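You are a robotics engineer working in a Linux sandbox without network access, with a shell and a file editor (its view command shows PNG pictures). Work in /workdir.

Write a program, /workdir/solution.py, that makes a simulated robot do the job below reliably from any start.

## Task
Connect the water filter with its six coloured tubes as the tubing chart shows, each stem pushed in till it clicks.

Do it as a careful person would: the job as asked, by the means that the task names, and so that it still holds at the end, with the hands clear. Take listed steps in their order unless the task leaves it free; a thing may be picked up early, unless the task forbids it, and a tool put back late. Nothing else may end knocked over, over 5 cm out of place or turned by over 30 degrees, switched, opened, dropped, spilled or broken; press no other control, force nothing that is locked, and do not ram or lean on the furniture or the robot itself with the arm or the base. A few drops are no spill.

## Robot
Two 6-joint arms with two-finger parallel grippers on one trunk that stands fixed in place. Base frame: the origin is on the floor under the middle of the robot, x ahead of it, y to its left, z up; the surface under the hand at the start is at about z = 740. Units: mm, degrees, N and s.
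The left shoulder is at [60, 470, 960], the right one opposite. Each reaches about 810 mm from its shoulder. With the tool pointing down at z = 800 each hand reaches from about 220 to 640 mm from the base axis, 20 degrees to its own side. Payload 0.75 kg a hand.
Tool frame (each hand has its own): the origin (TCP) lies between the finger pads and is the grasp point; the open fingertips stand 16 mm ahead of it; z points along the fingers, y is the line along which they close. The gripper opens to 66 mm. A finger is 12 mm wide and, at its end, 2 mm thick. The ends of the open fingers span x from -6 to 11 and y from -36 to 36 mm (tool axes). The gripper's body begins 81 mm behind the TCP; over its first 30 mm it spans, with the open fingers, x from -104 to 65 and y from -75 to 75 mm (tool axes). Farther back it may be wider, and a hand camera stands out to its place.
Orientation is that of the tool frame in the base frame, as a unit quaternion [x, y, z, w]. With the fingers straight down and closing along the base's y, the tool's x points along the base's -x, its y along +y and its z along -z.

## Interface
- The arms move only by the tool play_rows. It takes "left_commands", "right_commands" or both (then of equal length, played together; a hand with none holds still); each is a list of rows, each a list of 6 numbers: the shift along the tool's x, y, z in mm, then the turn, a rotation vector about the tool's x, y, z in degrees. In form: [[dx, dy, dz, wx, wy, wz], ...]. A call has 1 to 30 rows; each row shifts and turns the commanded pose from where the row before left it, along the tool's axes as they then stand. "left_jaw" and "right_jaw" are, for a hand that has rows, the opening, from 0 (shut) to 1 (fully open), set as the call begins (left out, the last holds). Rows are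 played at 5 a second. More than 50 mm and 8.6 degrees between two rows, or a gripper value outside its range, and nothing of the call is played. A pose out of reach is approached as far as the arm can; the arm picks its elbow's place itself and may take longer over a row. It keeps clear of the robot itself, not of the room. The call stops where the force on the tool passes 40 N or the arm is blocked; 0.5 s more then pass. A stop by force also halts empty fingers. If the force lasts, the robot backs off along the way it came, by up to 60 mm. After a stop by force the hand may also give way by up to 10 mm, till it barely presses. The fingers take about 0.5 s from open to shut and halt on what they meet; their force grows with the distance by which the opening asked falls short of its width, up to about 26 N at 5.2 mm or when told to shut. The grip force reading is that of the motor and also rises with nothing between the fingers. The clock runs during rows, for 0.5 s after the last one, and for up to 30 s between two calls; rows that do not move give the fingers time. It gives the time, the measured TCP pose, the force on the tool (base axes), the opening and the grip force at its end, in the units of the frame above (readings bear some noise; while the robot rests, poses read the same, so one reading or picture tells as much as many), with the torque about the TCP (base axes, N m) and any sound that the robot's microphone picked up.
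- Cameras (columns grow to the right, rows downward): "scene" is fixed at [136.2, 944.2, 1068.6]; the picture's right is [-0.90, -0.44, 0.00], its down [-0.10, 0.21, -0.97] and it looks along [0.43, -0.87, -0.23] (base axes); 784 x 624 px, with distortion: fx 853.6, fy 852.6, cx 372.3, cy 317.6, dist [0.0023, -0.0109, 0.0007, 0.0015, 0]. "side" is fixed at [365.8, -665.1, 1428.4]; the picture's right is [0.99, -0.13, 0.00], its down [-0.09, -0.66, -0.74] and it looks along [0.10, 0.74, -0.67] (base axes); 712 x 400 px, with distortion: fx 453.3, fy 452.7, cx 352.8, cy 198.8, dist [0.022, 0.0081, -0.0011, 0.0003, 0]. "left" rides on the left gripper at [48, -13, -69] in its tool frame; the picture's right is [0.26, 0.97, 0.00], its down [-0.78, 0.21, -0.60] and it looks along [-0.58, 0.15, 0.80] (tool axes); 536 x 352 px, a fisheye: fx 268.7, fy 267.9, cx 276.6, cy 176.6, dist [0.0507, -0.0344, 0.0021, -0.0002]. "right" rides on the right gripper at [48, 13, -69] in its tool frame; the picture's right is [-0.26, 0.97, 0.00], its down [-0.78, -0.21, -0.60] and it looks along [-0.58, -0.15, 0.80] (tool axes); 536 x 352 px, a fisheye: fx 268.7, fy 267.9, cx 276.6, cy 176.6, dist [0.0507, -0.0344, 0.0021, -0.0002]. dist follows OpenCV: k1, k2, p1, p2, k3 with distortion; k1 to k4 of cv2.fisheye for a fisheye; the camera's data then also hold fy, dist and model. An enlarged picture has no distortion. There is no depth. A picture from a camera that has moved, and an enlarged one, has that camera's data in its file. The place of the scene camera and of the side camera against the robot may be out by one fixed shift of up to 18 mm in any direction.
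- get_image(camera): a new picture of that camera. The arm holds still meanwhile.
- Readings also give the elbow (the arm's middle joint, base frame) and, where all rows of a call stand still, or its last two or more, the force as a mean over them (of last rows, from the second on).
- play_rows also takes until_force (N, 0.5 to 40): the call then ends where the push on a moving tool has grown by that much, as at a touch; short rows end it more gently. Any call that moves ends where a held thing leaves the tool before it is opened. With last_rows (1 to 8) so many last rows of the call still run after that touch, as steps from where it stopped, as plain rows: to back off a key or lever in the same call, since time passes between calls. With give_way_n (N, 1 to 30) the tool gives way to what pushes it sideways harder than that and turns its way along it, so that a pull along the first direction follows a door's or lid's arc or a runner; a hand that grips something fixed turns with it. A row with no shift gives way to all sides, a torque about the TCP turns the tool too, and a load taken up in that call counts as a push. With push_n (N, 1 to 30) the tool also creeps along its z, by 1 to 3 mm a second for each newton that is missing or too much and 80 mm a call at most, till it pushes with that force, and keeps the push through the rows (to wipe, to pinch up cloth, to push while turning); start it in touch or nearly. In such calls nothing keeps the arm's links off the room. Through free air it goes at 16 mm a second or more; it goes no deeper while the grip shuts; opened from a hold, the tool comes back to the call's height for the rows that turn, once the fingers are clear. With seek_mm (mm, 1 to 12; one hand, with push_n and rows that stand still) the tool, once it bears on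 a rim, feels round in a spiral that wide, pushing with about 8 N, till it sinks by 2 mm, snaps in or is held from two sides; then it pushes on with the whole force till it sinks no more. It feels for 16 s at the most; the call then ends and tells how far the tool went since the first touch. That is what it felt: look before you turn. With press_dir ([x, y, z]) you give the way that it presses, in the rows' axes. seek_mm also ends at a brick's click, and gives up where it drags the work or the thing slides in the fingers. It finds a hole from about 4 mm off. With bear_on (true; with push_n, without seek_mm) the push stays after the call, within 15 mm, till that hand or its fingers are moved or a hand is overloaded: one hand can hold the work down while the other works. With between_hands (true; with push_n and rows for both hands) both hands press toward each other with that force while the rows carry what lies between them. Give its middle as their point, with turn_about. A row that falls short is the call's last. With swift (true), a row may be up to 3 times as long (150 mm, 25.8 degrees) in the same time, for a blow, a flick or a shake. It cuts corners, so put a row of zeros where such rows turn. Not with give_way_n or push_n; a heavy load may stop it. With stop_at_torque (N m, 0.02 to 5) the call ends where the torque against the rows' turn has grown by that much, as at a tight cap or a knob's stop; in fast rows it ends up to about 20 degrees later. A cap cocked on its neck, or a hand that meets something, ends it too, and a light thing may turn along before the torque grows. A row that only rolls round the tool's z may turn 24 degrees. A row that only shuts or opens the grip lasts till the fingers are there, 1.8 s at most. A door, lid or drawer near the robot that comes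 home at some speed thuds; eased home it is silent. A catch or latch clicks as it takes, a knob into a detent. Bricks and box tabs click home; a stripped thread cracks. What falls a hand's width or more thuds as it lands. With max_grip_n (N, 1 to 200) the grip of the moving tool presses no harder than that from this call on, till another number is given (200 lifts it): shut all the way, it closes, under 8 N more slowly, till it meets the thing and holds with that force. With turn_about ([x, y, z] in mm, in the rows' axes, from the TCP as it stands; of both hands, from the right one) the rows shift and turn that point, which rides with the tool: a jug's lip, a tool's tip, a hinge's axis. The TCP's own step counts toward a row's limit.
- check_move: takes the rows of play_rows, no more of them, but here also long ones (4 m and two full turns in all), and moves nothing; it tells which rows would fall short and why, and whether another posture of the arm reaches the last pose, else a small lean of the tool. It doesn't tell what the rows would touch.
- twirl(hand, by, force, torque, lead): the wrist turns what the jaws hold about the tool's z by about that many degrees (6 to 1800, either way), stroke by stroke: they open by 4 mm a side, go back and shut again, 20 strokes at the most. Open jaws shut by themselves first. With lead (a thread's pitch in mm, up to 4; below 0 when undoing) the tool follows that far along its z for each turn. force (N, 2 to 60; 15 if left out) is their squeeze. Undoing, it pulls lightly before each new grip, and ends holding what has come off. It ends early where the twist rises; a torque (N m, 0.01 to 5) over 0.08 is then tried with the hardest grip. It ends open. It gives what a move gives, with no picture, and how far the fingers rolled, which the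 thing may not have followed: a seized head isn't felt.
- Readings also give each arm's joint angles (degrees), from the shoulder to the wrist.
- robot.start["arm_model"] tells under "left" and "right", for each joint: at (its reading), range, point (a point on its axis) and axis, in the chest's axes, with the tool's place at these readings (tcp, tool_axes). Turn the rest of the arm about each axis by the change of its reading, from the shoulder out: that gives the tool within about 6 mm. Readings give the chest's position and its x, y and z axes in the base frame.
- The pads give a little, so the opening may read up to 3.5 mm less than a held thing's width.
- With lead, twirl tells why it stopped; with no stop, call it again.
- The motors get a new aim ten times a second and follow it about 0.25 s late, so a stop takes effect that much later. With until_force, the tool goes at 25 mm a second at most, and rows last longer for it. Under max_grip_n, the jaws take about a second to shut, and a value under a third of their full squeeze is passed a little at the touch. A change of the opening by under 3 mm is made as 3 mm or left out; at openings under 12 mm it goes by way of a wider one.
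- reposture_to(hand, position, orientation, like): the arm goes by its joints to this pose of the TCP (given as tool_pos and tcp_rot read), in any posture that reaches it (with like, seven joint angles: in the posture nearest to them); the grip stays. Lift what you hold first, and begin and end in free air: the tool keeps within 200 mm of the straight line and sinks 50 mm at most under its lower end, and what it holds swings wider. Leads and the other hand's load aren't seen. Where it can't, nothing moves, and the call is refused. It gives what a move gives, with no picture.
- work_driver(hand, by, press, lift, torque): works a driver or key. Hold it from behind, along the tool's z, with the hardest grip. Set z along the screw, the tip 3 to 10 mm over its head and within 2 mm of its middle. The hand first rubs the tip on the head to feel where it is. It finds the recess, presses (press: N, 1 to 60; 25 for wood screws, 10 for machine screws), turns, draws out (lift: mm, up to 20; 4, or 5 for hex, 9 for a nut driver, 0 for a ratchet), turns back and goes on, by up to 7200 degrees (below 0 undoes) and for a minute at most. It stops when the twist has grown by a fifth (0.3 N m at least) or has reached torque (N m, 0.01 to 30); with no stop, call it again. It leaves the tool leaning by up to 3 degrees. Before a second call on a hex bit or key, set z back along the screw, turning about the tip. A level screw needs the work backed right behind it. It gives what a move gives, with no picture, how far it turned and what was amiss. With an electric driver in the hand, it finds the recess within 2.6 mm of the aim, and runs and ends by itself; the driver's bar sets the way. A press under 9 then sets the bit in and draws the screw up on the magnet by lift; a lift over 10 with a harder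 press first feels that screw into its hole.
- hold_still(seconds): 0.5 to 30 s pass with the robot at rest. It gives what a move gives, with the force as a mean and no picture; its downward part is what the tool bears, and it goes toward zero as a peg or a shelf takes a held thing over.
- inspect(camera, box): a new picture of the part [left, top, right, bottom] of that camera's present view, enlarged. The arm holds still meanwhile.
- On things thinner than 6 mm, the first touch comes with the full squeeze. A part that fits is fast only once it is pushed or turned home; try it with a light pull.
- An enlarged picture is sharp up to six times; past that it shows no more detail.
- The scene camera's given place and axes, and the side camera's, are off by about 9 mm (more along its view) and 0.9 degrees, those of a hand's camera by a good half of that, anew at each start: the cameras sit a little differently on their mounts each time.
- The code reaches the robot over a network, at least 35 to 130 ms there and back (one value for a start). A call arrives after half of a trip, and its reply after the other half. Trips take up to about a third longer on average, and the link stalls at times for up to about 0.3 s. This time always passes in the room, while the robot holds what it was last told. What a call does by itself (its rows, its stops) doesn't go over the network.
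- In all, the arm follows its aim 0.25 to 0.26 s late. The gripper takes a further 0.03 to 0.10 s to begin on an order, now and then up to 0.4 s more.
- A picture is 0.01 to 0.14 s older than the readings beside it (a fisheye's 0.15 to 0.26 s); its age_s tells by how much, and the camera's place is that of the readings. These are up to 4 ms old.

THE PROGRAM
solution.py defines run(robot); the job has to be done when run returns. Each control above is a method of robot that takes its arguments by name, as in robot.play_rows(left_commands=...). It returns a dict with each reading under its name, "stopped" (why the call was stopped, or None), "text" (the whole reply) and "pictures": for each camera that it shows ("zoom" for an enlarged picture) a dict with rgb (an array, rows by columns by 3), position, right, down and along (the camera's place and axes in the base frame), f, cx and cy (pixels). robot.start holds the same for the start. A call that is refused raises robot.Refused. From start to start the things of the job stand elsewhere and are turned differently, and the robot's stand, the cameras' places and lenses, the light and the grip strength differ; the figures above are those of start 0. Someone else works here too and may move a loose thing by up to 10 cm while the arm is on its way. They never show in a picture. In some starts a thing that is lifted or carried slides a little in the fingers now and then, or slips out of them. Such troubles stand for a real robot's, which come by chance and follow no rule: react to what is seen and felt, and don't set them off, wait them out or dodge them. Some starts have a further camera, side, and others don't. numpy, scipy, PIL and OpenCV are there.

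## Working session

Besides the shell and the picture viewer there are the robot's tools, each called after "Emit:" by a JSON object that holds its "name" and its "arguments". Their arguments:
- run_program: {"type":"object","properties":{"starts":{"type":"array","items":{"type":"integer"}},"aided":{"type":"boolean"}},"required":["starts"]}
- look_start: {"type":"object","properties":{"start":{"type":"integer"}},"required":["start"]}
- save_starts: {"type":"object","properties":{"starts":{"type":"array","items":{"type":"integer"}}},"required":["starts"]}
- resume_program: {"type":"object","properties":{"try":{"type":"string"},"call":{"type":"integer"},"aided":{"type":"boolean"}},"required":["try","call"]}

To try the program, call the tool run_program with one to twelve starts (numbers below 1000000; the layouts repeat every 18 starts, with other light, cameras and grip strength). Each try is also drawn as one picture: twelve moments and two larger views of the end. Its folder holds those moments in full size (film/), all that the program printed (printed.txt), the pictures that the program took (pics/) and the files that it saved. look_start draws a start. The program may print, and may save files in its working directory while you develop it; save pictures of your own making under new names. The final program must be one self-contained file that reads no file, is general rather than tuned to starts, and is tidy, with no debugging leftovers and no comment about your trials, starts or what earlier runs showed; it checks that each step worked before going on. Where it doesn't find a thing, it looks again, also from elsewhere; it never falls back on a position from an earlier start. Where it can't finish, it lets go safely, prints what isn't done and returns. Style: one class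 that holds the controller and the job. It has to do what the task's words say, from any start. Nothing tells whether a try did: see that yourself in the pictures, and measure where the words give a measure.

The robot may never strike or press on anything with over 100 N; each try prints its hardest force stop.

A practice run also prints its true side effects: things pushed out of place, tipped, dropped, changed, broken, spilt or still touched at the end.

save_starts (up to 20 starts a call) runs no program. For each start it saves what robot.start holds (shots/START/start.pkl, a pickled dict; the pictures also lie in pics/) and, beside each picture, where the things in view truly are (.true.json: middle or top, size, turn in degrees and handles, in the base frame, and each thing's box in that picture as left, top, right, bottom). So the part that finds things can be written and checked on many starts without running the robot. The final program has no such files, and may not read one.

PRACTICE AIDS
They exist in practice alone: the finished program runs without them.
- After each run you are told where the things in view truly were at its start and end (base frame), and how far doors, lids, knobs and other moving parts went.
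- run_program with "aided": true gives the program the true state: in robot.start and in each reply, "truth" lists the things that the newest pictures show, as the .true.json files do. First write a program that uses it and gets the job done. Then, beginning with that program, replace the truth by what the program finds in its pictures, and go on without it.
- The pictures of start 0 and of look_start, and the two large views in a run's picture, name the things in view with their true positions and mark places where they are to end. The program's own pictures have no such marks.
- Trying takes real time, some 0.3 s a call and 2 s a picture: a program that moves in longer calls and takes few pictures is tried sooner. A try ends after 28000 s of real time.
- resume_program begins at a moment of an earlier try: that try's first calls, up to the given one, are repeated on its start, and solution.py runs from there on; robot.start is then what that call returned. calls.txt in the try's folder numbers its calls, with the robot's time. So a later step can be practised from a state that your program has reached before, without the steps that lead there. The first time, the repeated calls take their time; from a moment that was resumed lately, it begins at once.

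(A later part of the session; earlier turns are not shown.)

View /workdir/v/m.png

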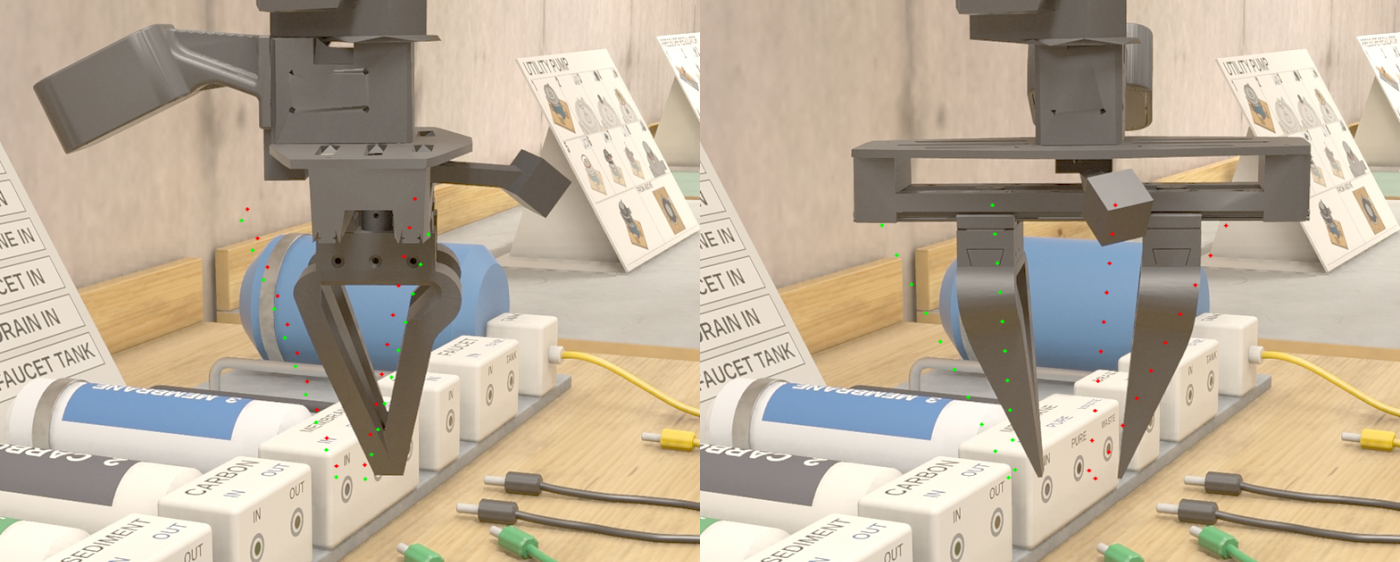

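```bash
cd /workdir; ls; ls src runs; wc -l src/*.py dev.py off.py; cat mk.sh; cat src/1head.py src/2arm.py
```

```text
an1.py
an2.py
an3.py
an4.py
an5.py
an6.py
an7.py
cam.py
core.py
dev.py
e0.py
e1.py
e2.py
e3.py
e4.py
e5.py
e6.py
fm.sh
lib0.py
mk.sh
mont.py
off.py
pics
runs
sfm.py
sfm2.py
shots
show.py
solution.py
src
start0
t1.py
t10.py
t11.py
t12.py
t13.py
t14.py
t15.py
t2.py
t3.py
t4.py
t5.py
t6.py
t7.py
t8.py
t9.py
v
runs:
002_start0
003_start0
004_start0
005_start0
006_start0
007_start0
008_start0
009_start0
010_start0
011_start1
011_start2
012_start100
012_start101
012_start102
013_start0
014_start0
015_start0
016_start0
017_start0
018_start0
019_start0
019_start7
020_start0
020_start7
021_start0

src:
1head.py
2arm.py
3cam.py
4plug.py
5job.py
9run.py
  101 src/1head.py
  145 src/2arm.py
  174 src/3cam.py
  111 src/4plug.py
  206 src/5job.py
    3 src/9run.py
   71 dev.py
   21 off.py
  832 total
#!/bin/bash
cd /workdir; cat src/[1-9]*.py > core.py; if [ $# -gt 0 ]; then cat core.py dev.py "$@" > solution.py; fi
"""Connects the water filter's six tubes to their ports, guided by the two hand cameras."""
import cv2
import numpy as np
from scipy.optimize import least_squares
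from scipy.spatial.transform import Rotation

HANDS = ('left', 'right')
SIDE = {'left': 1, 'right': -1}
JOINTS = [0, 1, 3, 4, 5, 6]
FULL_OPENING = 66.0

# Degrees by which a joint rests off its command after turning up or down, and their growth per mm of reach.
LAGS = np.array([[-0.17, -0.4, -0.05, -0.1, -0.1, -0.1], [0.17, 0.28, 0.68, 0.2, 0.15, 0.2]])
LAG_GROWTH = np.array([[0, 0.00135, 0, 0, 0, 0], [0, 0.0046, 0, 0, 0, 0]])
STIFFNESS = np.array([2500, 2900, 3700, 1300, 2300, 300])  # N mm per degree

# The grip's axes are the tool's with x forward and z up toward the wrist.
FLIP = np.diag([-1.0, 1.0, -1.0, 1.0])

# The board frame: origin on the table under the supply port, x into the ports, y to the left, z up.
PORT_HEIGHT = 45.0
PORTS = np.array([[0.0, -along, PORT_HEIGHT] for along in (0, 85, 135, 205, 255, 325, 375, 425, 505, 590, 640)])
RING_EDGES = ((8.5, 1.0), (5.5, -1.0), (4.0, 0.5))
CHART = {'yellow': (10,), 'blue': (6, 9), 'black': (7, 8), 'green': (4, 5), 'white': (2, 3), 'red': (0, 1)}
BOARD_GUESS = np.array([520.0, 370.0, 740.0])

# A plug is given by the middle of its body and its yaw and pitch; lengths run from there toward the stem's tip.
BODY_RADIUS, BODY_END, STEM_RADIUS, STEM_END = 7.5, 12.0, 3.12, 28.0
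GRIP_POINT = np.array([0.0, 0.0, 11.0])

# How far each part of a hand's calibration may be out: board shift and turn, joints, tool shift and turn.
CALIBRATION_SPREAD = np.r_[150, 200, 5, np.radians([0.3, 0.3, 4]), np.radians([1, 1, 2, 2]),
                           2, 2, 2, np.radians([0.8, 0.8, 4])]


def turn(vector):
    return cv2.Rodrigues(np.asarray(vector, float))[0]


def turn_vector(matrix):
    return Rotation.from_matrix(matrix[:3, :3]).as_rotvec()


def frame(rotation=np.eye(3), position=(0, 0, 0)):
    pose = np.eye(4)
    pose[:3, :3], pose[:3, 3] = rotation, position
    return pose


def carry(pose, points):
    return np.asarray(points) @ pose[:3, :3].T + pose[:3, 3]


def unit(vectors):
    return vectors / np.maximum(np.linalg.norm(vectors, axis=-1, keepdims=True), 1e-9)


def attitude(yaw=0.0, lean=0.0, roll=0.0):
    """Fingers down, leant forward, rolled about the forward line, then turned about the vertical."""
    return Rotation.from_euler('ZXY', [yaw, roll, -lean], degrees=True).as_matrix() @ FLIP[:3, :3]


def ramp(values, low, high):
    return np.clip((values - low) / (high - low), 0, 1)


def heading(yaw, pitch):
    return np.stack([np.cos(yaw) * np.cos(pitch), np.sin(yaw) * np.cos(pitch), np.sin(pitch)], -1)


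def project(view, points):
    """Pixels of points given in the camera's axes."""
    return points[..., :2] / np.maximum(points[..., 2:], 1.0) * view['f'] + [view['cx'] - 0.5, view['cy'] - 0.5]


def sample(image, pixels, outside=0.0):
    flat = pixels.reshape(-1, pixels.shape[-2], 2).astype(np.float32)
    values = cv2.remap(image, flat, None, cv2.INTER_LINEAR, borderValue=(outside,) * 4)
    return values.reshape(pixels.shape[:-1] + image.shape[2:])


def blur(image, width):
    return cv2.GaussianBlur(image, (0, 0), width)


def evolve(score, start, spread, scales, size=200, rounds=8):
    """The best parameters near start, by differential evolution on ever finer scales."""
    random = np.random.default_rng(0)
    flock = start + spread * random.normal(size=(5 * size, len(spread)))
    flock[0] = start
    for scale in scales:
        values = score(flock, scale)
        for _ in range(rounds):
            order = np.argsort(-values)[:size]
            flock, values = flock[order], values[order]
            leader, one, other = (flock[random.integers(n, size=size)] for n in (size // 5, size, size))
            trials = leader + random.uniform(0.2, 0.9, (size, 1)) * (one - other)
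            flock, values = np.vstack([flock, trials]), np.r_[values, score(trials, scale)]
    return flock[values.argmax()], values.max()


class FilterPlumber:
    def __init__(self, robot):
        self.robot = robot
        self.reading = robot.start
        self.arm = {hand: self.read_arm(hand) for hand in HANDS}
        self.aim = {hand: self.read_pose(hand) for hand in HANDS}
        self.lens = {hand: robot.start['pictures'][hand] for hand in HANDS}
        self.mount = {hand: self.read_mount(hand) for hand in HANDS}
        self.calibration = {hand: np.zeros(len(CALIBRATION_SPREAD)) for hand in HANDS}
        self.sightings = {hand: [] for hand in HANDS}
        self.rising = {hand: np.ones(6, bool) for hand in HANDS}
        self.extra_lag = {hand: np.zeros(6) for hand in HANDS}
        self.wood = {}
        self.active = None
        self.seated = set()
        self.clicked = False

    # ---------------------------------------------------------------- arm model

    def read_arm(self, hand):
        model = self.robot.start['arm_model'][hand]
        chest = frame(np.array(self.reading['chest axes']).T, self.reading['chest position'])
        tool = frame(Rotation.from_matrix(np.array(model['tool_axes']).T).as_matrix(), model['tcp'])
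        return dict(at=np.radians(model['at'])[JOINTS], range=np.radians(model['range'])[JOINTS],
                    point=carry(chest, model['point'])[JOINTS],
                    axis=unit(np.array(model['axis'])[JOINTS] @ chest[:3, :3].T), tool=chest @ tool)

    def read_pose(self, hand):
        return frame(Rotation.from_quat(self.reading[hand + '_tcp_rot']).as_matrix(), self.reading[hand + '_tool_pos'])

    def read_mount(self, hand):
        lens = self.lens[hand]
        axes = Rotation.from_matrix(np.array([lens['right'], lens['down'], lens['along']]).T).as_matrix()
        return np.linalg.inv(self.read_pose(hand)) @ frame(axes, lens['position'])

    def forward(self, hand, angles):
        """The tool's pose and Jacobian at these joint angles."""
        arm, pose, axes, points = self.arm[hand], np.eye(4), [], []
        for axis, point, change in zip(arm['axis'], arm['point'], angles - arm['at']):
            axes.append(pose[:3, :3] @ axis)
            points.append(carry(pose, point))
            rotation = turn(axis * change)
            pose = pose @ frame(rotation, point - rotation @ point)
        pose = pose @ arm['tool']
        return pose, np.vstack([np.cross(axes, pose[:3, 3] - np.array(points)).T, np.array(axes).T])

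    def inverse(self, hand, goal):
        """Joint angles for a pose, elbow up and wrist unflipped, or None where it is out of reach."""
        offset = goal[:3, 3] - 200 * goal[:3, 2] - self.arm[hand]['point'][0]
        bearing = np.arctan2(offset[1], offset[0])
        angles = np.array([bearing, 0.6, 1.3, 0.0, 1.0, bearing])
        for _ in range(40):
            pose, jacobian = self.forward(hand, angles)
            miss = np.r_[goal[:3, 3] - pose[:3, 3], turn_vector(goal[:3, :3] @ pose[:3, :3].T)]
            change = np.linalg.lstsq(jacobian, miss, rcond=None)[0]
            angles = angles + change * min(1.0, 0.4 / (abs(change).max() + 1e-12))
            angles[[2, 4]] = np.maximum(angles[[2, 4]], 0.05)
            if abs(change).max() < 1e-6:
                low, high = self.arm[hand]['range'].T
                return angles if ((angles > low) & (angles < high)).all() else None
        return None

    # ---------------------------------------------------------------- motion

    def play(self, hand, goal, opening=None, step=30.0, least=2, rest=1):
        """Moves the commanded pose straight to goal. False if the robot stopped on the way."""
        options = {} if opening is None else {hand + '_jaw': float(opening / FULL_OPENING)}
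        start = pose = self.aim[hand]
        shift, twist = goal[:3, 3] - start[:3, 3], turn_vector(start[:3, :3].T @ goal[:3, :3])
        count = int(np.ceil(max(least, np.linalg.norm(shift) / step, np.degrees(np.linalg.norm(twist)) / 6)))
        rows = []
        for part in np.arange(1, count + 1) / count:
            row = np.linalg.inv(pose) @ frame(start[:3, :3] @ turn(twist * part), start[:3, 3] + shift * part)
            rows.append([*row[:3, 3].round(1), *np.degrees(turn_vector(row)).round(2)])  # as finely as the robot takes them
            pose = pose @ frame(turn(np.radians(rows[-1][3:])), rows[-1][:3])
        rows += [[0.0] * 6] * rest
        for first in range(0, len(rows), 30):
            commands = {hand + '_commands': np.array(rows[first:first + 30]).tolist()}
            self.reading = self.robot.play_rows(**commands, **options)
            self.clicked |= any(word in self.reading['text'] for word in ('snap', 'click'))
            if self.reading['stopped']:
                self.aim[hand] = self.read_pose(hand)
                return False
        self.aim[hand] = pose
        return True

    def repose(self, hand, goal):
        """Goes to a pose by the joints, which also makes the commanded pose known again."""
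        self.reading = self.robot.reposture_to(hand=hand, position=goal[:3, 3].tolist(),
                                               orientation=Rotation.from_matrix(goal[:3, :3]).as_quat().tolist())
        self.aim[hand] = goal

    def where(self, hand):
        """The tool's pose in the board frame."""
        angles = np.radians(self.reading[hand + '_joint angles'])[JOINTS]
        return self.true_pose(hand, self.read_pose(hand), self.forward(hand, angles)[1])

    def angles_for(self, hand, goal):
        """The joint readings that put the tool at this pose in the board frame, or None."""
        read, jacobian = np.eye(4), np.zeros((6, 6))
        for _ in range(3):
            read = read @ np.linalg.inv(self.true_pose(hand, read, jacobian)) @ goal
            read = read @ np.linalg.inv(self.true_pose(hand, read, jacobian)) @ goal
            angles = self.inverse(hand, read)
            if angles is None:
                return None
            jacobian = self.forward(hand, angles)[1]
        return angles

    def go(self, hand, goal, push=None, **options):
        """Moves the tool to a pose in the board frame, allowing for the joints' lag and for a push at the grip."""
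        angles = self.angles_for(hand, goal)
        if angles is None:
            return False
        change = np.degrees(angles - self.inverse(hand, self.read_pose(hand)))
        if push is None:
            self.rising[hand] = np.where(abs(change) > 0.25, change > 0, self.rising[hand])
        pose, jacobian = self.forward(hand, angles)
        lag = np.where(self.rising[hand], *(LAGS + LAG_GROWTH * abs(jacobian[2, 1]))) + self.extra_lag[hand]
        if push is not None:
            lag -= np.r_[push, np.cross(pose[:3, :3] @ GRIP_POINT, push)] @ jacobian / STIFFNESS
        finished = self.play(hand, self.forward(hand, angles - np.radians(lag))[0], **options)
        if finished and push is None:
            miss = np.degrees(self.inverse(hand, self.read_pose(hand)) - angles)
            self.extra_lag[hand] = np.clip(self.extra_lag[hand] + 0.45 * miss, -1, 1)
        return finished

    def relax(self, hand, opening=None):
        """Commands the pose that the hand has, so that it neither pushes nor pulls."""
        angles = self.inverse(hand, self.read_pose(hand))
        lag = (LAGS + LAG_GROWTH * abs(self.forward(hand, angles)[1][2, 1])).mean(0)
        self.play(hand, self.forward(hand, angles - np.radians(lag))[0], opening)

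    def set_jaw(self, hand, opening):
        self.play(hand, self.aim[hand], opening, rest=3)

    def park(self, hand):
        self.repose(hand, frame(attitude(), (300, SIDE[hand] * 430, 1020)))

    def use(self, hand):
        """Gets the other hand out of the way."""
        if self.active not in (None, hand):
            self.park(self.active)
        self.active = hand
```

```bash
cd /workdir; cat src/3cam.py src/4plug.py
```

```text
    # ---------------------------------------------------------------- cameras

    def look(self, hand, point, size):
        """An enlarged picture, size pixels of the camera's view wide, around a point given in the tool's axes."""
        lens, ray = self.lens[hand], unit(carry(np.linalg.inv(self.mount[hand]), point))
        middle = np.array([lens['cx'], lens['cy']]) + lens['f'] * np.arccos(ray[2]) * unit(ray[:2])
        corner = np.clip(middle - size / 2, 0, np.array(lens['rgb'].shape[1::-1]) - size).astype(int).tolist()
        view = dict(self.robot.inspect(camera=hand, box=corner + [edge + size for edge in corner])['pictures']['zoom'])
        view.update(hand=hand, read=self.read_pose(hand), opening=self.reading[hand + '_gripper_width'],
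                    jacobian=self.forward(hand, np.radians(self.reading[hand + '_joint angles'])[JOINTS])[1])
        view['log'] = np.log(view['rgb'].astype(np.float32) + 8)
        view['light'] = view['log'].mean(2)
        return view

    def true_pose(self, hand, read, jacobian, calibration=None):
        """Where in the board frame the tool is when it reads so."""
        board_shift, board_turn, joints, tool_shift, tool_turn = np.split(
            self.calibration[hand] if calibration is None else calibration, [3, 6, 10, 13])
        twist = jacobian[..., 1:5] @ joints
        bent = Rotation.from_rotvec(twist[..., 3:]).as_matrix() @ read[..., :3, :3]
        pose = read.copy()
        pose[..., :3, :3] = turn(board_turn) @ bent @ turn(tool_turn)
        pose[..., :3, 3] = (read[..., :3, 3] + twist[..., :3] + bent @ tool_shift
                            - BOARD_GUESS - board_shift) @ turn(board_turn).T
        return pose

    def camera(self, view):
        return self.true_pose(view['hand'], view['read'], view['jacobian']) @ self.mount[view['hand']]

    def pixels(self, view, points):
        return project(view, carry(np.linalg.inv(self.camera(view)), points))

    @staticmethod
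    def finger_outline(side, opening, length):
        """Corners of a finger's outline as the hand's camera sees it, back to this length from its tip."""
        corners = np.array([[5 + 0.2 * length, 2 + 0.45 * length, 16 - length], [5, 2, 16], [5, 0, 16],
                            [-5, 0, 16], [-5 - 0.35 * length, 0.1 * length, 16 - length]])
        return (corners + [0, opening / 2, 0]) * [1, side, 1]

    def beside_fingers(self, view):
        """1 where the picture shows the room and 0 where it shows the hand's own fingers."""
        mask = np.ones(view['light'].shape, np.float32)
        for side in (1, -1):
            root = np.array([[-40, 10, -60], [-20, 60, -60], [20, 60, -20]]) + [0, view['opening'] / 2, 0]
            outline = np.vstack([self.finger_outline(side, view['opening'], 40), root * [1, side, 1]])
            corners = project(view, carry(np.linalg.inv(self.mount[view['hand']]), outline))
            cv2.fillPoly(mask, [np.clip(corners, -9000, 9000).astype(np.int32)], 0)
        return cv2.erode(mask, np.ones((9, 9)))

    def find_fingers(self, hand, views):
        """Corrects the camera's place on the hand from where it sees the fingertips."""
        mount = self.mount[hand]

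        def score(shifts, scale):
            total = 0.0
            for view in views:
                light = blur(view['light'], scale / 2)
                for side in (1, -1):
                    corners = self.finger_outline(side, view['opening'], 15)
                    edges = np.array([np.linspace(a, b, 8)[1:-1] for a, b in zip(corners, corners[1:])])
                    seen = project(view, (edges - mount[:3, 3] - shifts[:, None, None]) @ mount[:3, :3])
                    along = unit(seen[:, :, -1:] - seen[:, :, :1])
                    outward = side * scale * np.stack([-along[..., 1], along[..., 0]], -1)
                    contrast = sample(light, seen + outward) - sample(light, seen - outward)
                    total = total + np.tanh(contrast).mean(2) @ [0.3, 0.05, 0.35, 0.3]
            return total / (2 * len(views))

        shift, quality = evolve(score, np.zeros(3), np.full(3, 5.0), (12, 5, 1.5))
        if quality > 0.3:
            mount[:3, 3] += shift
        return quality

    # ---------------------------------------------------------------- ports

    def find_rings(self, view, centre, reach, pitch, scale=1.0):
        """Ring-like spots on the plane of the ports near centre, as (support from 0 to 1, point), best first."""
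        margin = int(np.ceil(10 * scale / pitch))
        across, up = (np.arange(-n, n + 1) * pitch for n in (np.array(reach) / pitch).astype(int) + margin)
        grid = centre + np.stack(np.broadcast_arrays(0.0, across[None], up[:, None]), -1)
        patch = blur(sample(view['light'], self.pixels(view, grid), np.nan), 0.8)
        slope_up, slope_across = np.nan_to_num(np.gradient(patch, pitch))
        strength = np.hypot(slope_up, slope_across) + 0.05
        offsets = np.arange(-margin, margin + 1) * pitch
        radius = np.hypot(offsets[None], offsets[:, None]) + 1e-6
        weight = sum(sign * np.exp(-0.5 * ((radius - edge * scale) / (0.6 * pitch)) ** 2) for edge, sign in RING_EDGES)
        weight = weight / abs(weight).sum() / radius
        support = (cv2.filter2D(slope_across / strength, -1, weight * offsets[None])
                   + cv2.filter2D(slope_up / strength, -1, weight * offsets[:, None]))
        peaks = (support == cv2.dilate(support, np.ones((margin, margin)))) & (support > 0.15)
        rings = []
        for row, column in np.argwhere(peaks[margin:-margin, margin:-margin]) + margin:
            lines = support[row, column - 1:column + 2], support[row - 1:row + 2, column]
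            finer = [0.5 * (a - c) / (a - 2 * b + c - 1e-9) for a, b, c in lines]
            rings.append((support[row, column], grid[row, column] + np.r_[0, finer] * pitch))
        return sorted(rings, key=lambda ring: -ring[0])

    def note_port(self, view, port, point):
        camera = self.camera(view)
        ray = unit((point - camera[:3, 3]) @ camera[:3, :3])
        self.sightings[view['hand']].append((view['read'], view['jacobian'], PORTS[port], ray))

    def calibrate(self, hand):
        """Fits the hand's calibration to all its sightings of ports; gives each sighting's miss in mm."""
        reads, jacobians, ports, rays = map(np.array, zip(*self.sightings[hand]))

        def misses(scaled):
            cameras = self.true_pose(hand, reads, jacobians, scaled * CALIBRATION_SPREAD) @ self.mount[hand]
            local = np.einsum('nij,ni->nj', cameras[:, :3, :3], ports - cameras[:, :3, 3])
            return np.cross(local, rays), np.linalg.norm(local, axis=1, keepdims=True)

        def residuals(scaled):
            miss, distance = misses(scaled)
            miss = miss / (0.15 + 0.001 * distance)
            return np.r_[(miss / (1 + (miss ** 2).sum(1, keepdims=True) / 9) ** 0.25).ravel(), scaled]

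        scaled = least_squares(residuals, self.calibration[hand] / CALIBRATION_SPREAD).x
        self.calibration[hand] = scaled * CALIBRATION_SPREAD
        return np.linalg.norm(misses(scaled)[0], axis=1)

    @staticmethod
    def match_ports(points):
        """The largest set of these points that is spaced like the row of ports, as {port: point}."""
        best, along = {}, PORTS[:, 1]
        for first in points:
            for second in points[abs(first[1] - points[:, 1] - 80) < 52]:
                for port in range(len(PORTS) - 1):
                    stretch = (first[1] - second[1]) / (along[port] - along[port + 1])
                    if not 0.6 < stretch < 1.6 or abs(first[2] - second[2]) > 0.2 * (first[1] - second[1]):
                        continue
                    match = {port: first, port + 1: second}
                    for other in sorted(set(range(len(PORTS))) - set(match), key=lambda k: abs(k - port - 0.5)):
                        near = sorted(match, key=lambda k: abs(k - other))[:3]
                        line = np.polyfit(along[near], [match[k] for k in near], 1)
                        distance = np.linalg.norm(points - line[0] * along[other] - line[1], axis=1)
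                        if distance.min() < 2 + 0.07 * abs(along[other] - along[near[0]]):
                            match[other] = points[distance.argmin()]
                    best = max(best, match, key=len)
        return best

    def find_board(self, views):
        """Gives the hand its first calibration from pictures of the row of ports, all taken from one place."""
        view = views[0]
        centre = np.array([0.0, self.camera(view)[1, 3], PORT_HEIGHT])
        rings = sorted((ring for part in views for scale in (0.75, 0.87, 1.0, 1.15, 1.32)
                        for ring in self.find_rings(part, centre, (520, 100), 0.7, scale)[:12]), key=lambda r: -r[0])
        points = []
        for support, point in rings:
            if support > 0.4 and all(np.linalg.norm(point - other) > 8 for other in points):
                points.append(point)
        match = self.match_ports(np.array(points[:25]).reshape(-1, 3))
        if len(match) >= 7:
            for port, point in match.items():
                self.note_port(view, port, point)
            if np.median(self.calibrate(view['hand'])) < 1.0:
                return True
        self.sightings[view['hand']].clear()
        self.calibration[view['hand']][:] = 0
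        return False

    def sight_ports(self, view, reach, ports=range(len(PORTS))):
        """Refines the hand's calibration with the open ports that this picture shows."""
        camera, count = self.camera(view), 0
        for port in ports:
            ray = PORTS[port] - camera[:3, 3]
            distance = np.linalg.norm(ray)
            if ray[0] > 0.35 * distance and distance < 1.4 * view['f']:
                rings = self.find_rings(view, PORTS[port], (reach, reach), np.clip(distance / view['f'], 0.25, 0.5))
                if rings and rings[0][0] > 0.5:
                    self.note_port(view, port, rings[0][1])
                    count += 1
        if count:
            self.calibrate(view['hand'])
        return count

    # ---------------------------------------------------------------- plugs

    def learn_wood(self, view):
        """Takes the table's colour as the measure for this camera's brightness and colour cast."""
        x, y = np.meshgrid(np.arange(-250, -30, 3), np.arange(-700, 100, 3))
        pixels = self.pixels(view, np.stack([x, y, 0 * x], -1))
        seen = sample(self.beside_fingers(view), pixels) > 0.99
        self.wood[view['hand']] = np.median(sample(view['log'], pixels)[seen], axis=0)

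    def colours(self, view):
        """For each pixel, how much it looks like each tube, and like the bare table."""
        if 'colours' not in view:
            red, green, blue = np.moveaxis(blur(view['log'], 0.8) - self.wood[view['hand']], -1, 0)
            light, warm, cool = (red + green + blue) / 3, red - green + 0.22, blue - green - 0.42
            plain = ramp(warm, -0.3, -0.15) * ramp(warm, 0.45, 0.25) * ramp(cool, 0.4, 0.25)
            view['colours'] = dict(
                red=ramp(warm, 0.45, 0.7) * ramp(cool, -0.8, -0.6),
                green=ramp(warm, -0.03, -0.25) * ramp(cool, -0.05, -0.25),
                blue=ramp(cool, 0.15, 0.35),
                yellow=ramp(cool, -0.72, -0.98) * ramp(warm, -0.1, 0.05) * ramp(warm, 0.7, 0.55),
                black=ramp(light, -0.6, -1.0) * plain * ramp(cool, -0.5, -0.3) * ramp(cool, 0.26, 0.14),
                white=ramp(cool, -0.34, -0.2) * ramp(light, -0.7, -0.45) * plain,
                table=ramp(cool, -0.2, -0.3) * ramp(cool, -0.95, -0.75) * ramp(warm, 0.0, 0.1)
                * ramp(warm, 0.65, 0.5) * ramp(light, -1.3, -0.9))
        return view['colours']

    def spot_plugs(self, view, colour):
        """Rough poses of the things on the table that are shaped and coloured like a plug."""
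        x, y = np.meshgrid(np.arange(-330.0, 15), self.camera(view)[1, 3] + np.arange(-350, 350))
        pixels = self.pixels(view, np.stack([x, y, 0 * x + BODY_RADIUS], -1))
        seen = sample(self.beside_fingers(view), pixels)
        body = sample(self.colours(view)[colour], pixels) * seen * (x < -5)
        pale = sample(self.colours(view)['white'], pixels) * seen
        if colour == 'white':
            body = pale = pale * (x < -14)
        across, along = np.mgrid[-38:39, -38:39]
        best, best_yaw = np.zeros(x.shape, np.float32), np.zeros(x.shape)
        for yaw in np.radians(np.arange(-180, 180, 10)):
            ahead, aside = along * np.cos(yaw) + across * np.sin(yaw), across * np.cos(yaw) - along * np.sin(yaw)

            def zone(first, last, inner, outer):
                inside = (ahead >= first) & (ahead <= last) & (abs(aside) >= inner) & (abs(aside) <= outer)
                return inside / inside.sum()

            shape = 0.2 * zone(-36, -17, 0, 3) - 0.6 * zone(-10, 10, 9.5, 12)
            shape = shape - 0.3 * zone(-26, -18, 5, 8) - 0.3 * zone(19, 28, 5, 8) - 0.3 * zone(33, 37, 0, 3)
            match = cv2.filter2D(body, -1, shape) + 0.3 * cv2.filter2D(pale, -1, zone(19, 27, 0, 2.5))
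            match += np.minimum(*(cv2.filter2D(body, -1, 2 * zone(-10, 10, 3, 6.5) * (side * aside > 0))
                                  for side in (1, -1)))
            if colour != 'white':
                match -= 0.3 * cv2.filter2D(body, -1, zone(19, 27, 0, 2.5))
            best_yaw[match > best] = yaw
            best = np.maximum(best, match)
        peaks = np.argwhere((best == cv2.dilate(best, np.ones((15, 15)))) & (best > 0.5))
        peaks = sorted(map(tuple, peaks), key=lambda peak: -best[peak])[:4]
        return [np.array([x[peak], y[peak], BODY_RADIUS, best_yaw[peak], 0.0]) for peak in peaks]

    @staticmethod
    def plug_outline(plugs, eye, grown):
        """Points on the outlines of plugs seen from eye, grown by some mm: body sides and ends, stem sides and tip."""
        middle, axis = plugs[:, None, :3], heading(plugs[:, 3], plugs[:, 4])[:, None]
        sight = unit(middle + BODY_END * axis - eye)
        aside = unit(np.cross(axis, sight))
        slant = (axis * sight).sum(-1, keepdims=True)
        steep = np.sqrt(np.maximum(1 - slant ** 2, 0.05))
        upward = np.sign(slant) * np.cross(axis, aside)

        def sides(first, last, radius):
            steps = first + (last - first) * np.linspace(0, 1, 8)[:, None]
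            return np.concatenate([middle + steps * axis + side * (radius + grown) * aside for side in (1, -1)], 1)

        def end(at, radius, degrees):
            angles = np.radians(degrees)[:, None]
            rim = np.sin(angles) * (radius + grown) * aside + np.sign(at) * np.cos(angles) * radius * upward
            return middle + (at + np.sign(at) * grown * np.cos(angles) / steep) * axis + rim

        hidden = np.clip(BODY_END + 7 * np.maximum(slant, 0) / steep + 1, 0, STEM_END - 2)
        return (sides(-BODY_END + 2, BODY_END - 2, BODY_RADIUS),
                end(-BODY_END + 0.9, BODY_RADIUS - 0.2, [-75, -65, -55, -45, 45, 55, 65, 75]),
                end(BODY_END - 0.3, BODY_RADIUS - 0.25, np.linspace(-70, 70, 12)),
                sides(hidden, STEM_END - 1, STEM_RADIUS),
                end(STEM_END - 0.8, STEM_RADIUS, np.linspace(-70, 70, 10)))

    def fit_plug(self, views, cameras, colour, start, spread, held=False):
        """The plug's pose that best explains the pictures, and how well it does so, from 0 to 1."""
        def score(plugs, scale):
            total = 0.0
            for view, camera in zip(views, cameras):
                eye, colours = camera[:3, 3], self.colours(view)
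                zoom = view['f'] / np.linalg.norm(start[:3] - eye)
                scale = max(scale, 1.3 / zoom)
                if ('layers', colour, scale) not in view:
                    seen = 1.0 if held else self.beside_fingers(view)
                    layers = np.dstack([colours[colour] * seen, colours['white'] * seen]), view['log']
                    view['layers', colour, scale] = [blur(layer, 0.5 * scale * zoom) for layer in layers]
                kinds, log = view['layers', colour, scale]
                parts = [self.plug_outline(plugs, eye, grown) for grown in (-scale, scale)]
                inner, outer = (project(view, (np.concatenate(part, 1) - eye) @ camera[:3, :3]) for part in parts)
                within, without = sample(kinds, inner), sample(kinds, outer)
                step = sample(log, inner) - sample(log, outer)
                step = abs(step.mean(-1)) + 2 * abs(step[..., 2] - step[..., 0])
                edge = step / (step + 0.25)
                body = within[..., 0] * (edge + 1 - without[..., 0]) / 2
                stem = within[..., 1] * edge * (1 if colour == 'white' else 1 - without[..., 0])
                bounds = np.cumsum([0] + [part.shape[1] for part in parts[0]])
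                for k, weight in enumerate((0.25, 0.15, 0.2, 0.2, 0.2)):
                    total = total + weight * (body if k < 3 else stem)[:, bounds[k]:bounds[k + 1]].mean(1)
            return total / len(views) - 0.004 * (((plugs - start) / spread) ** 2).sum(1)

        return evolve(score, start, spread, (1.6, 0.7, 0.2), size=100)
```

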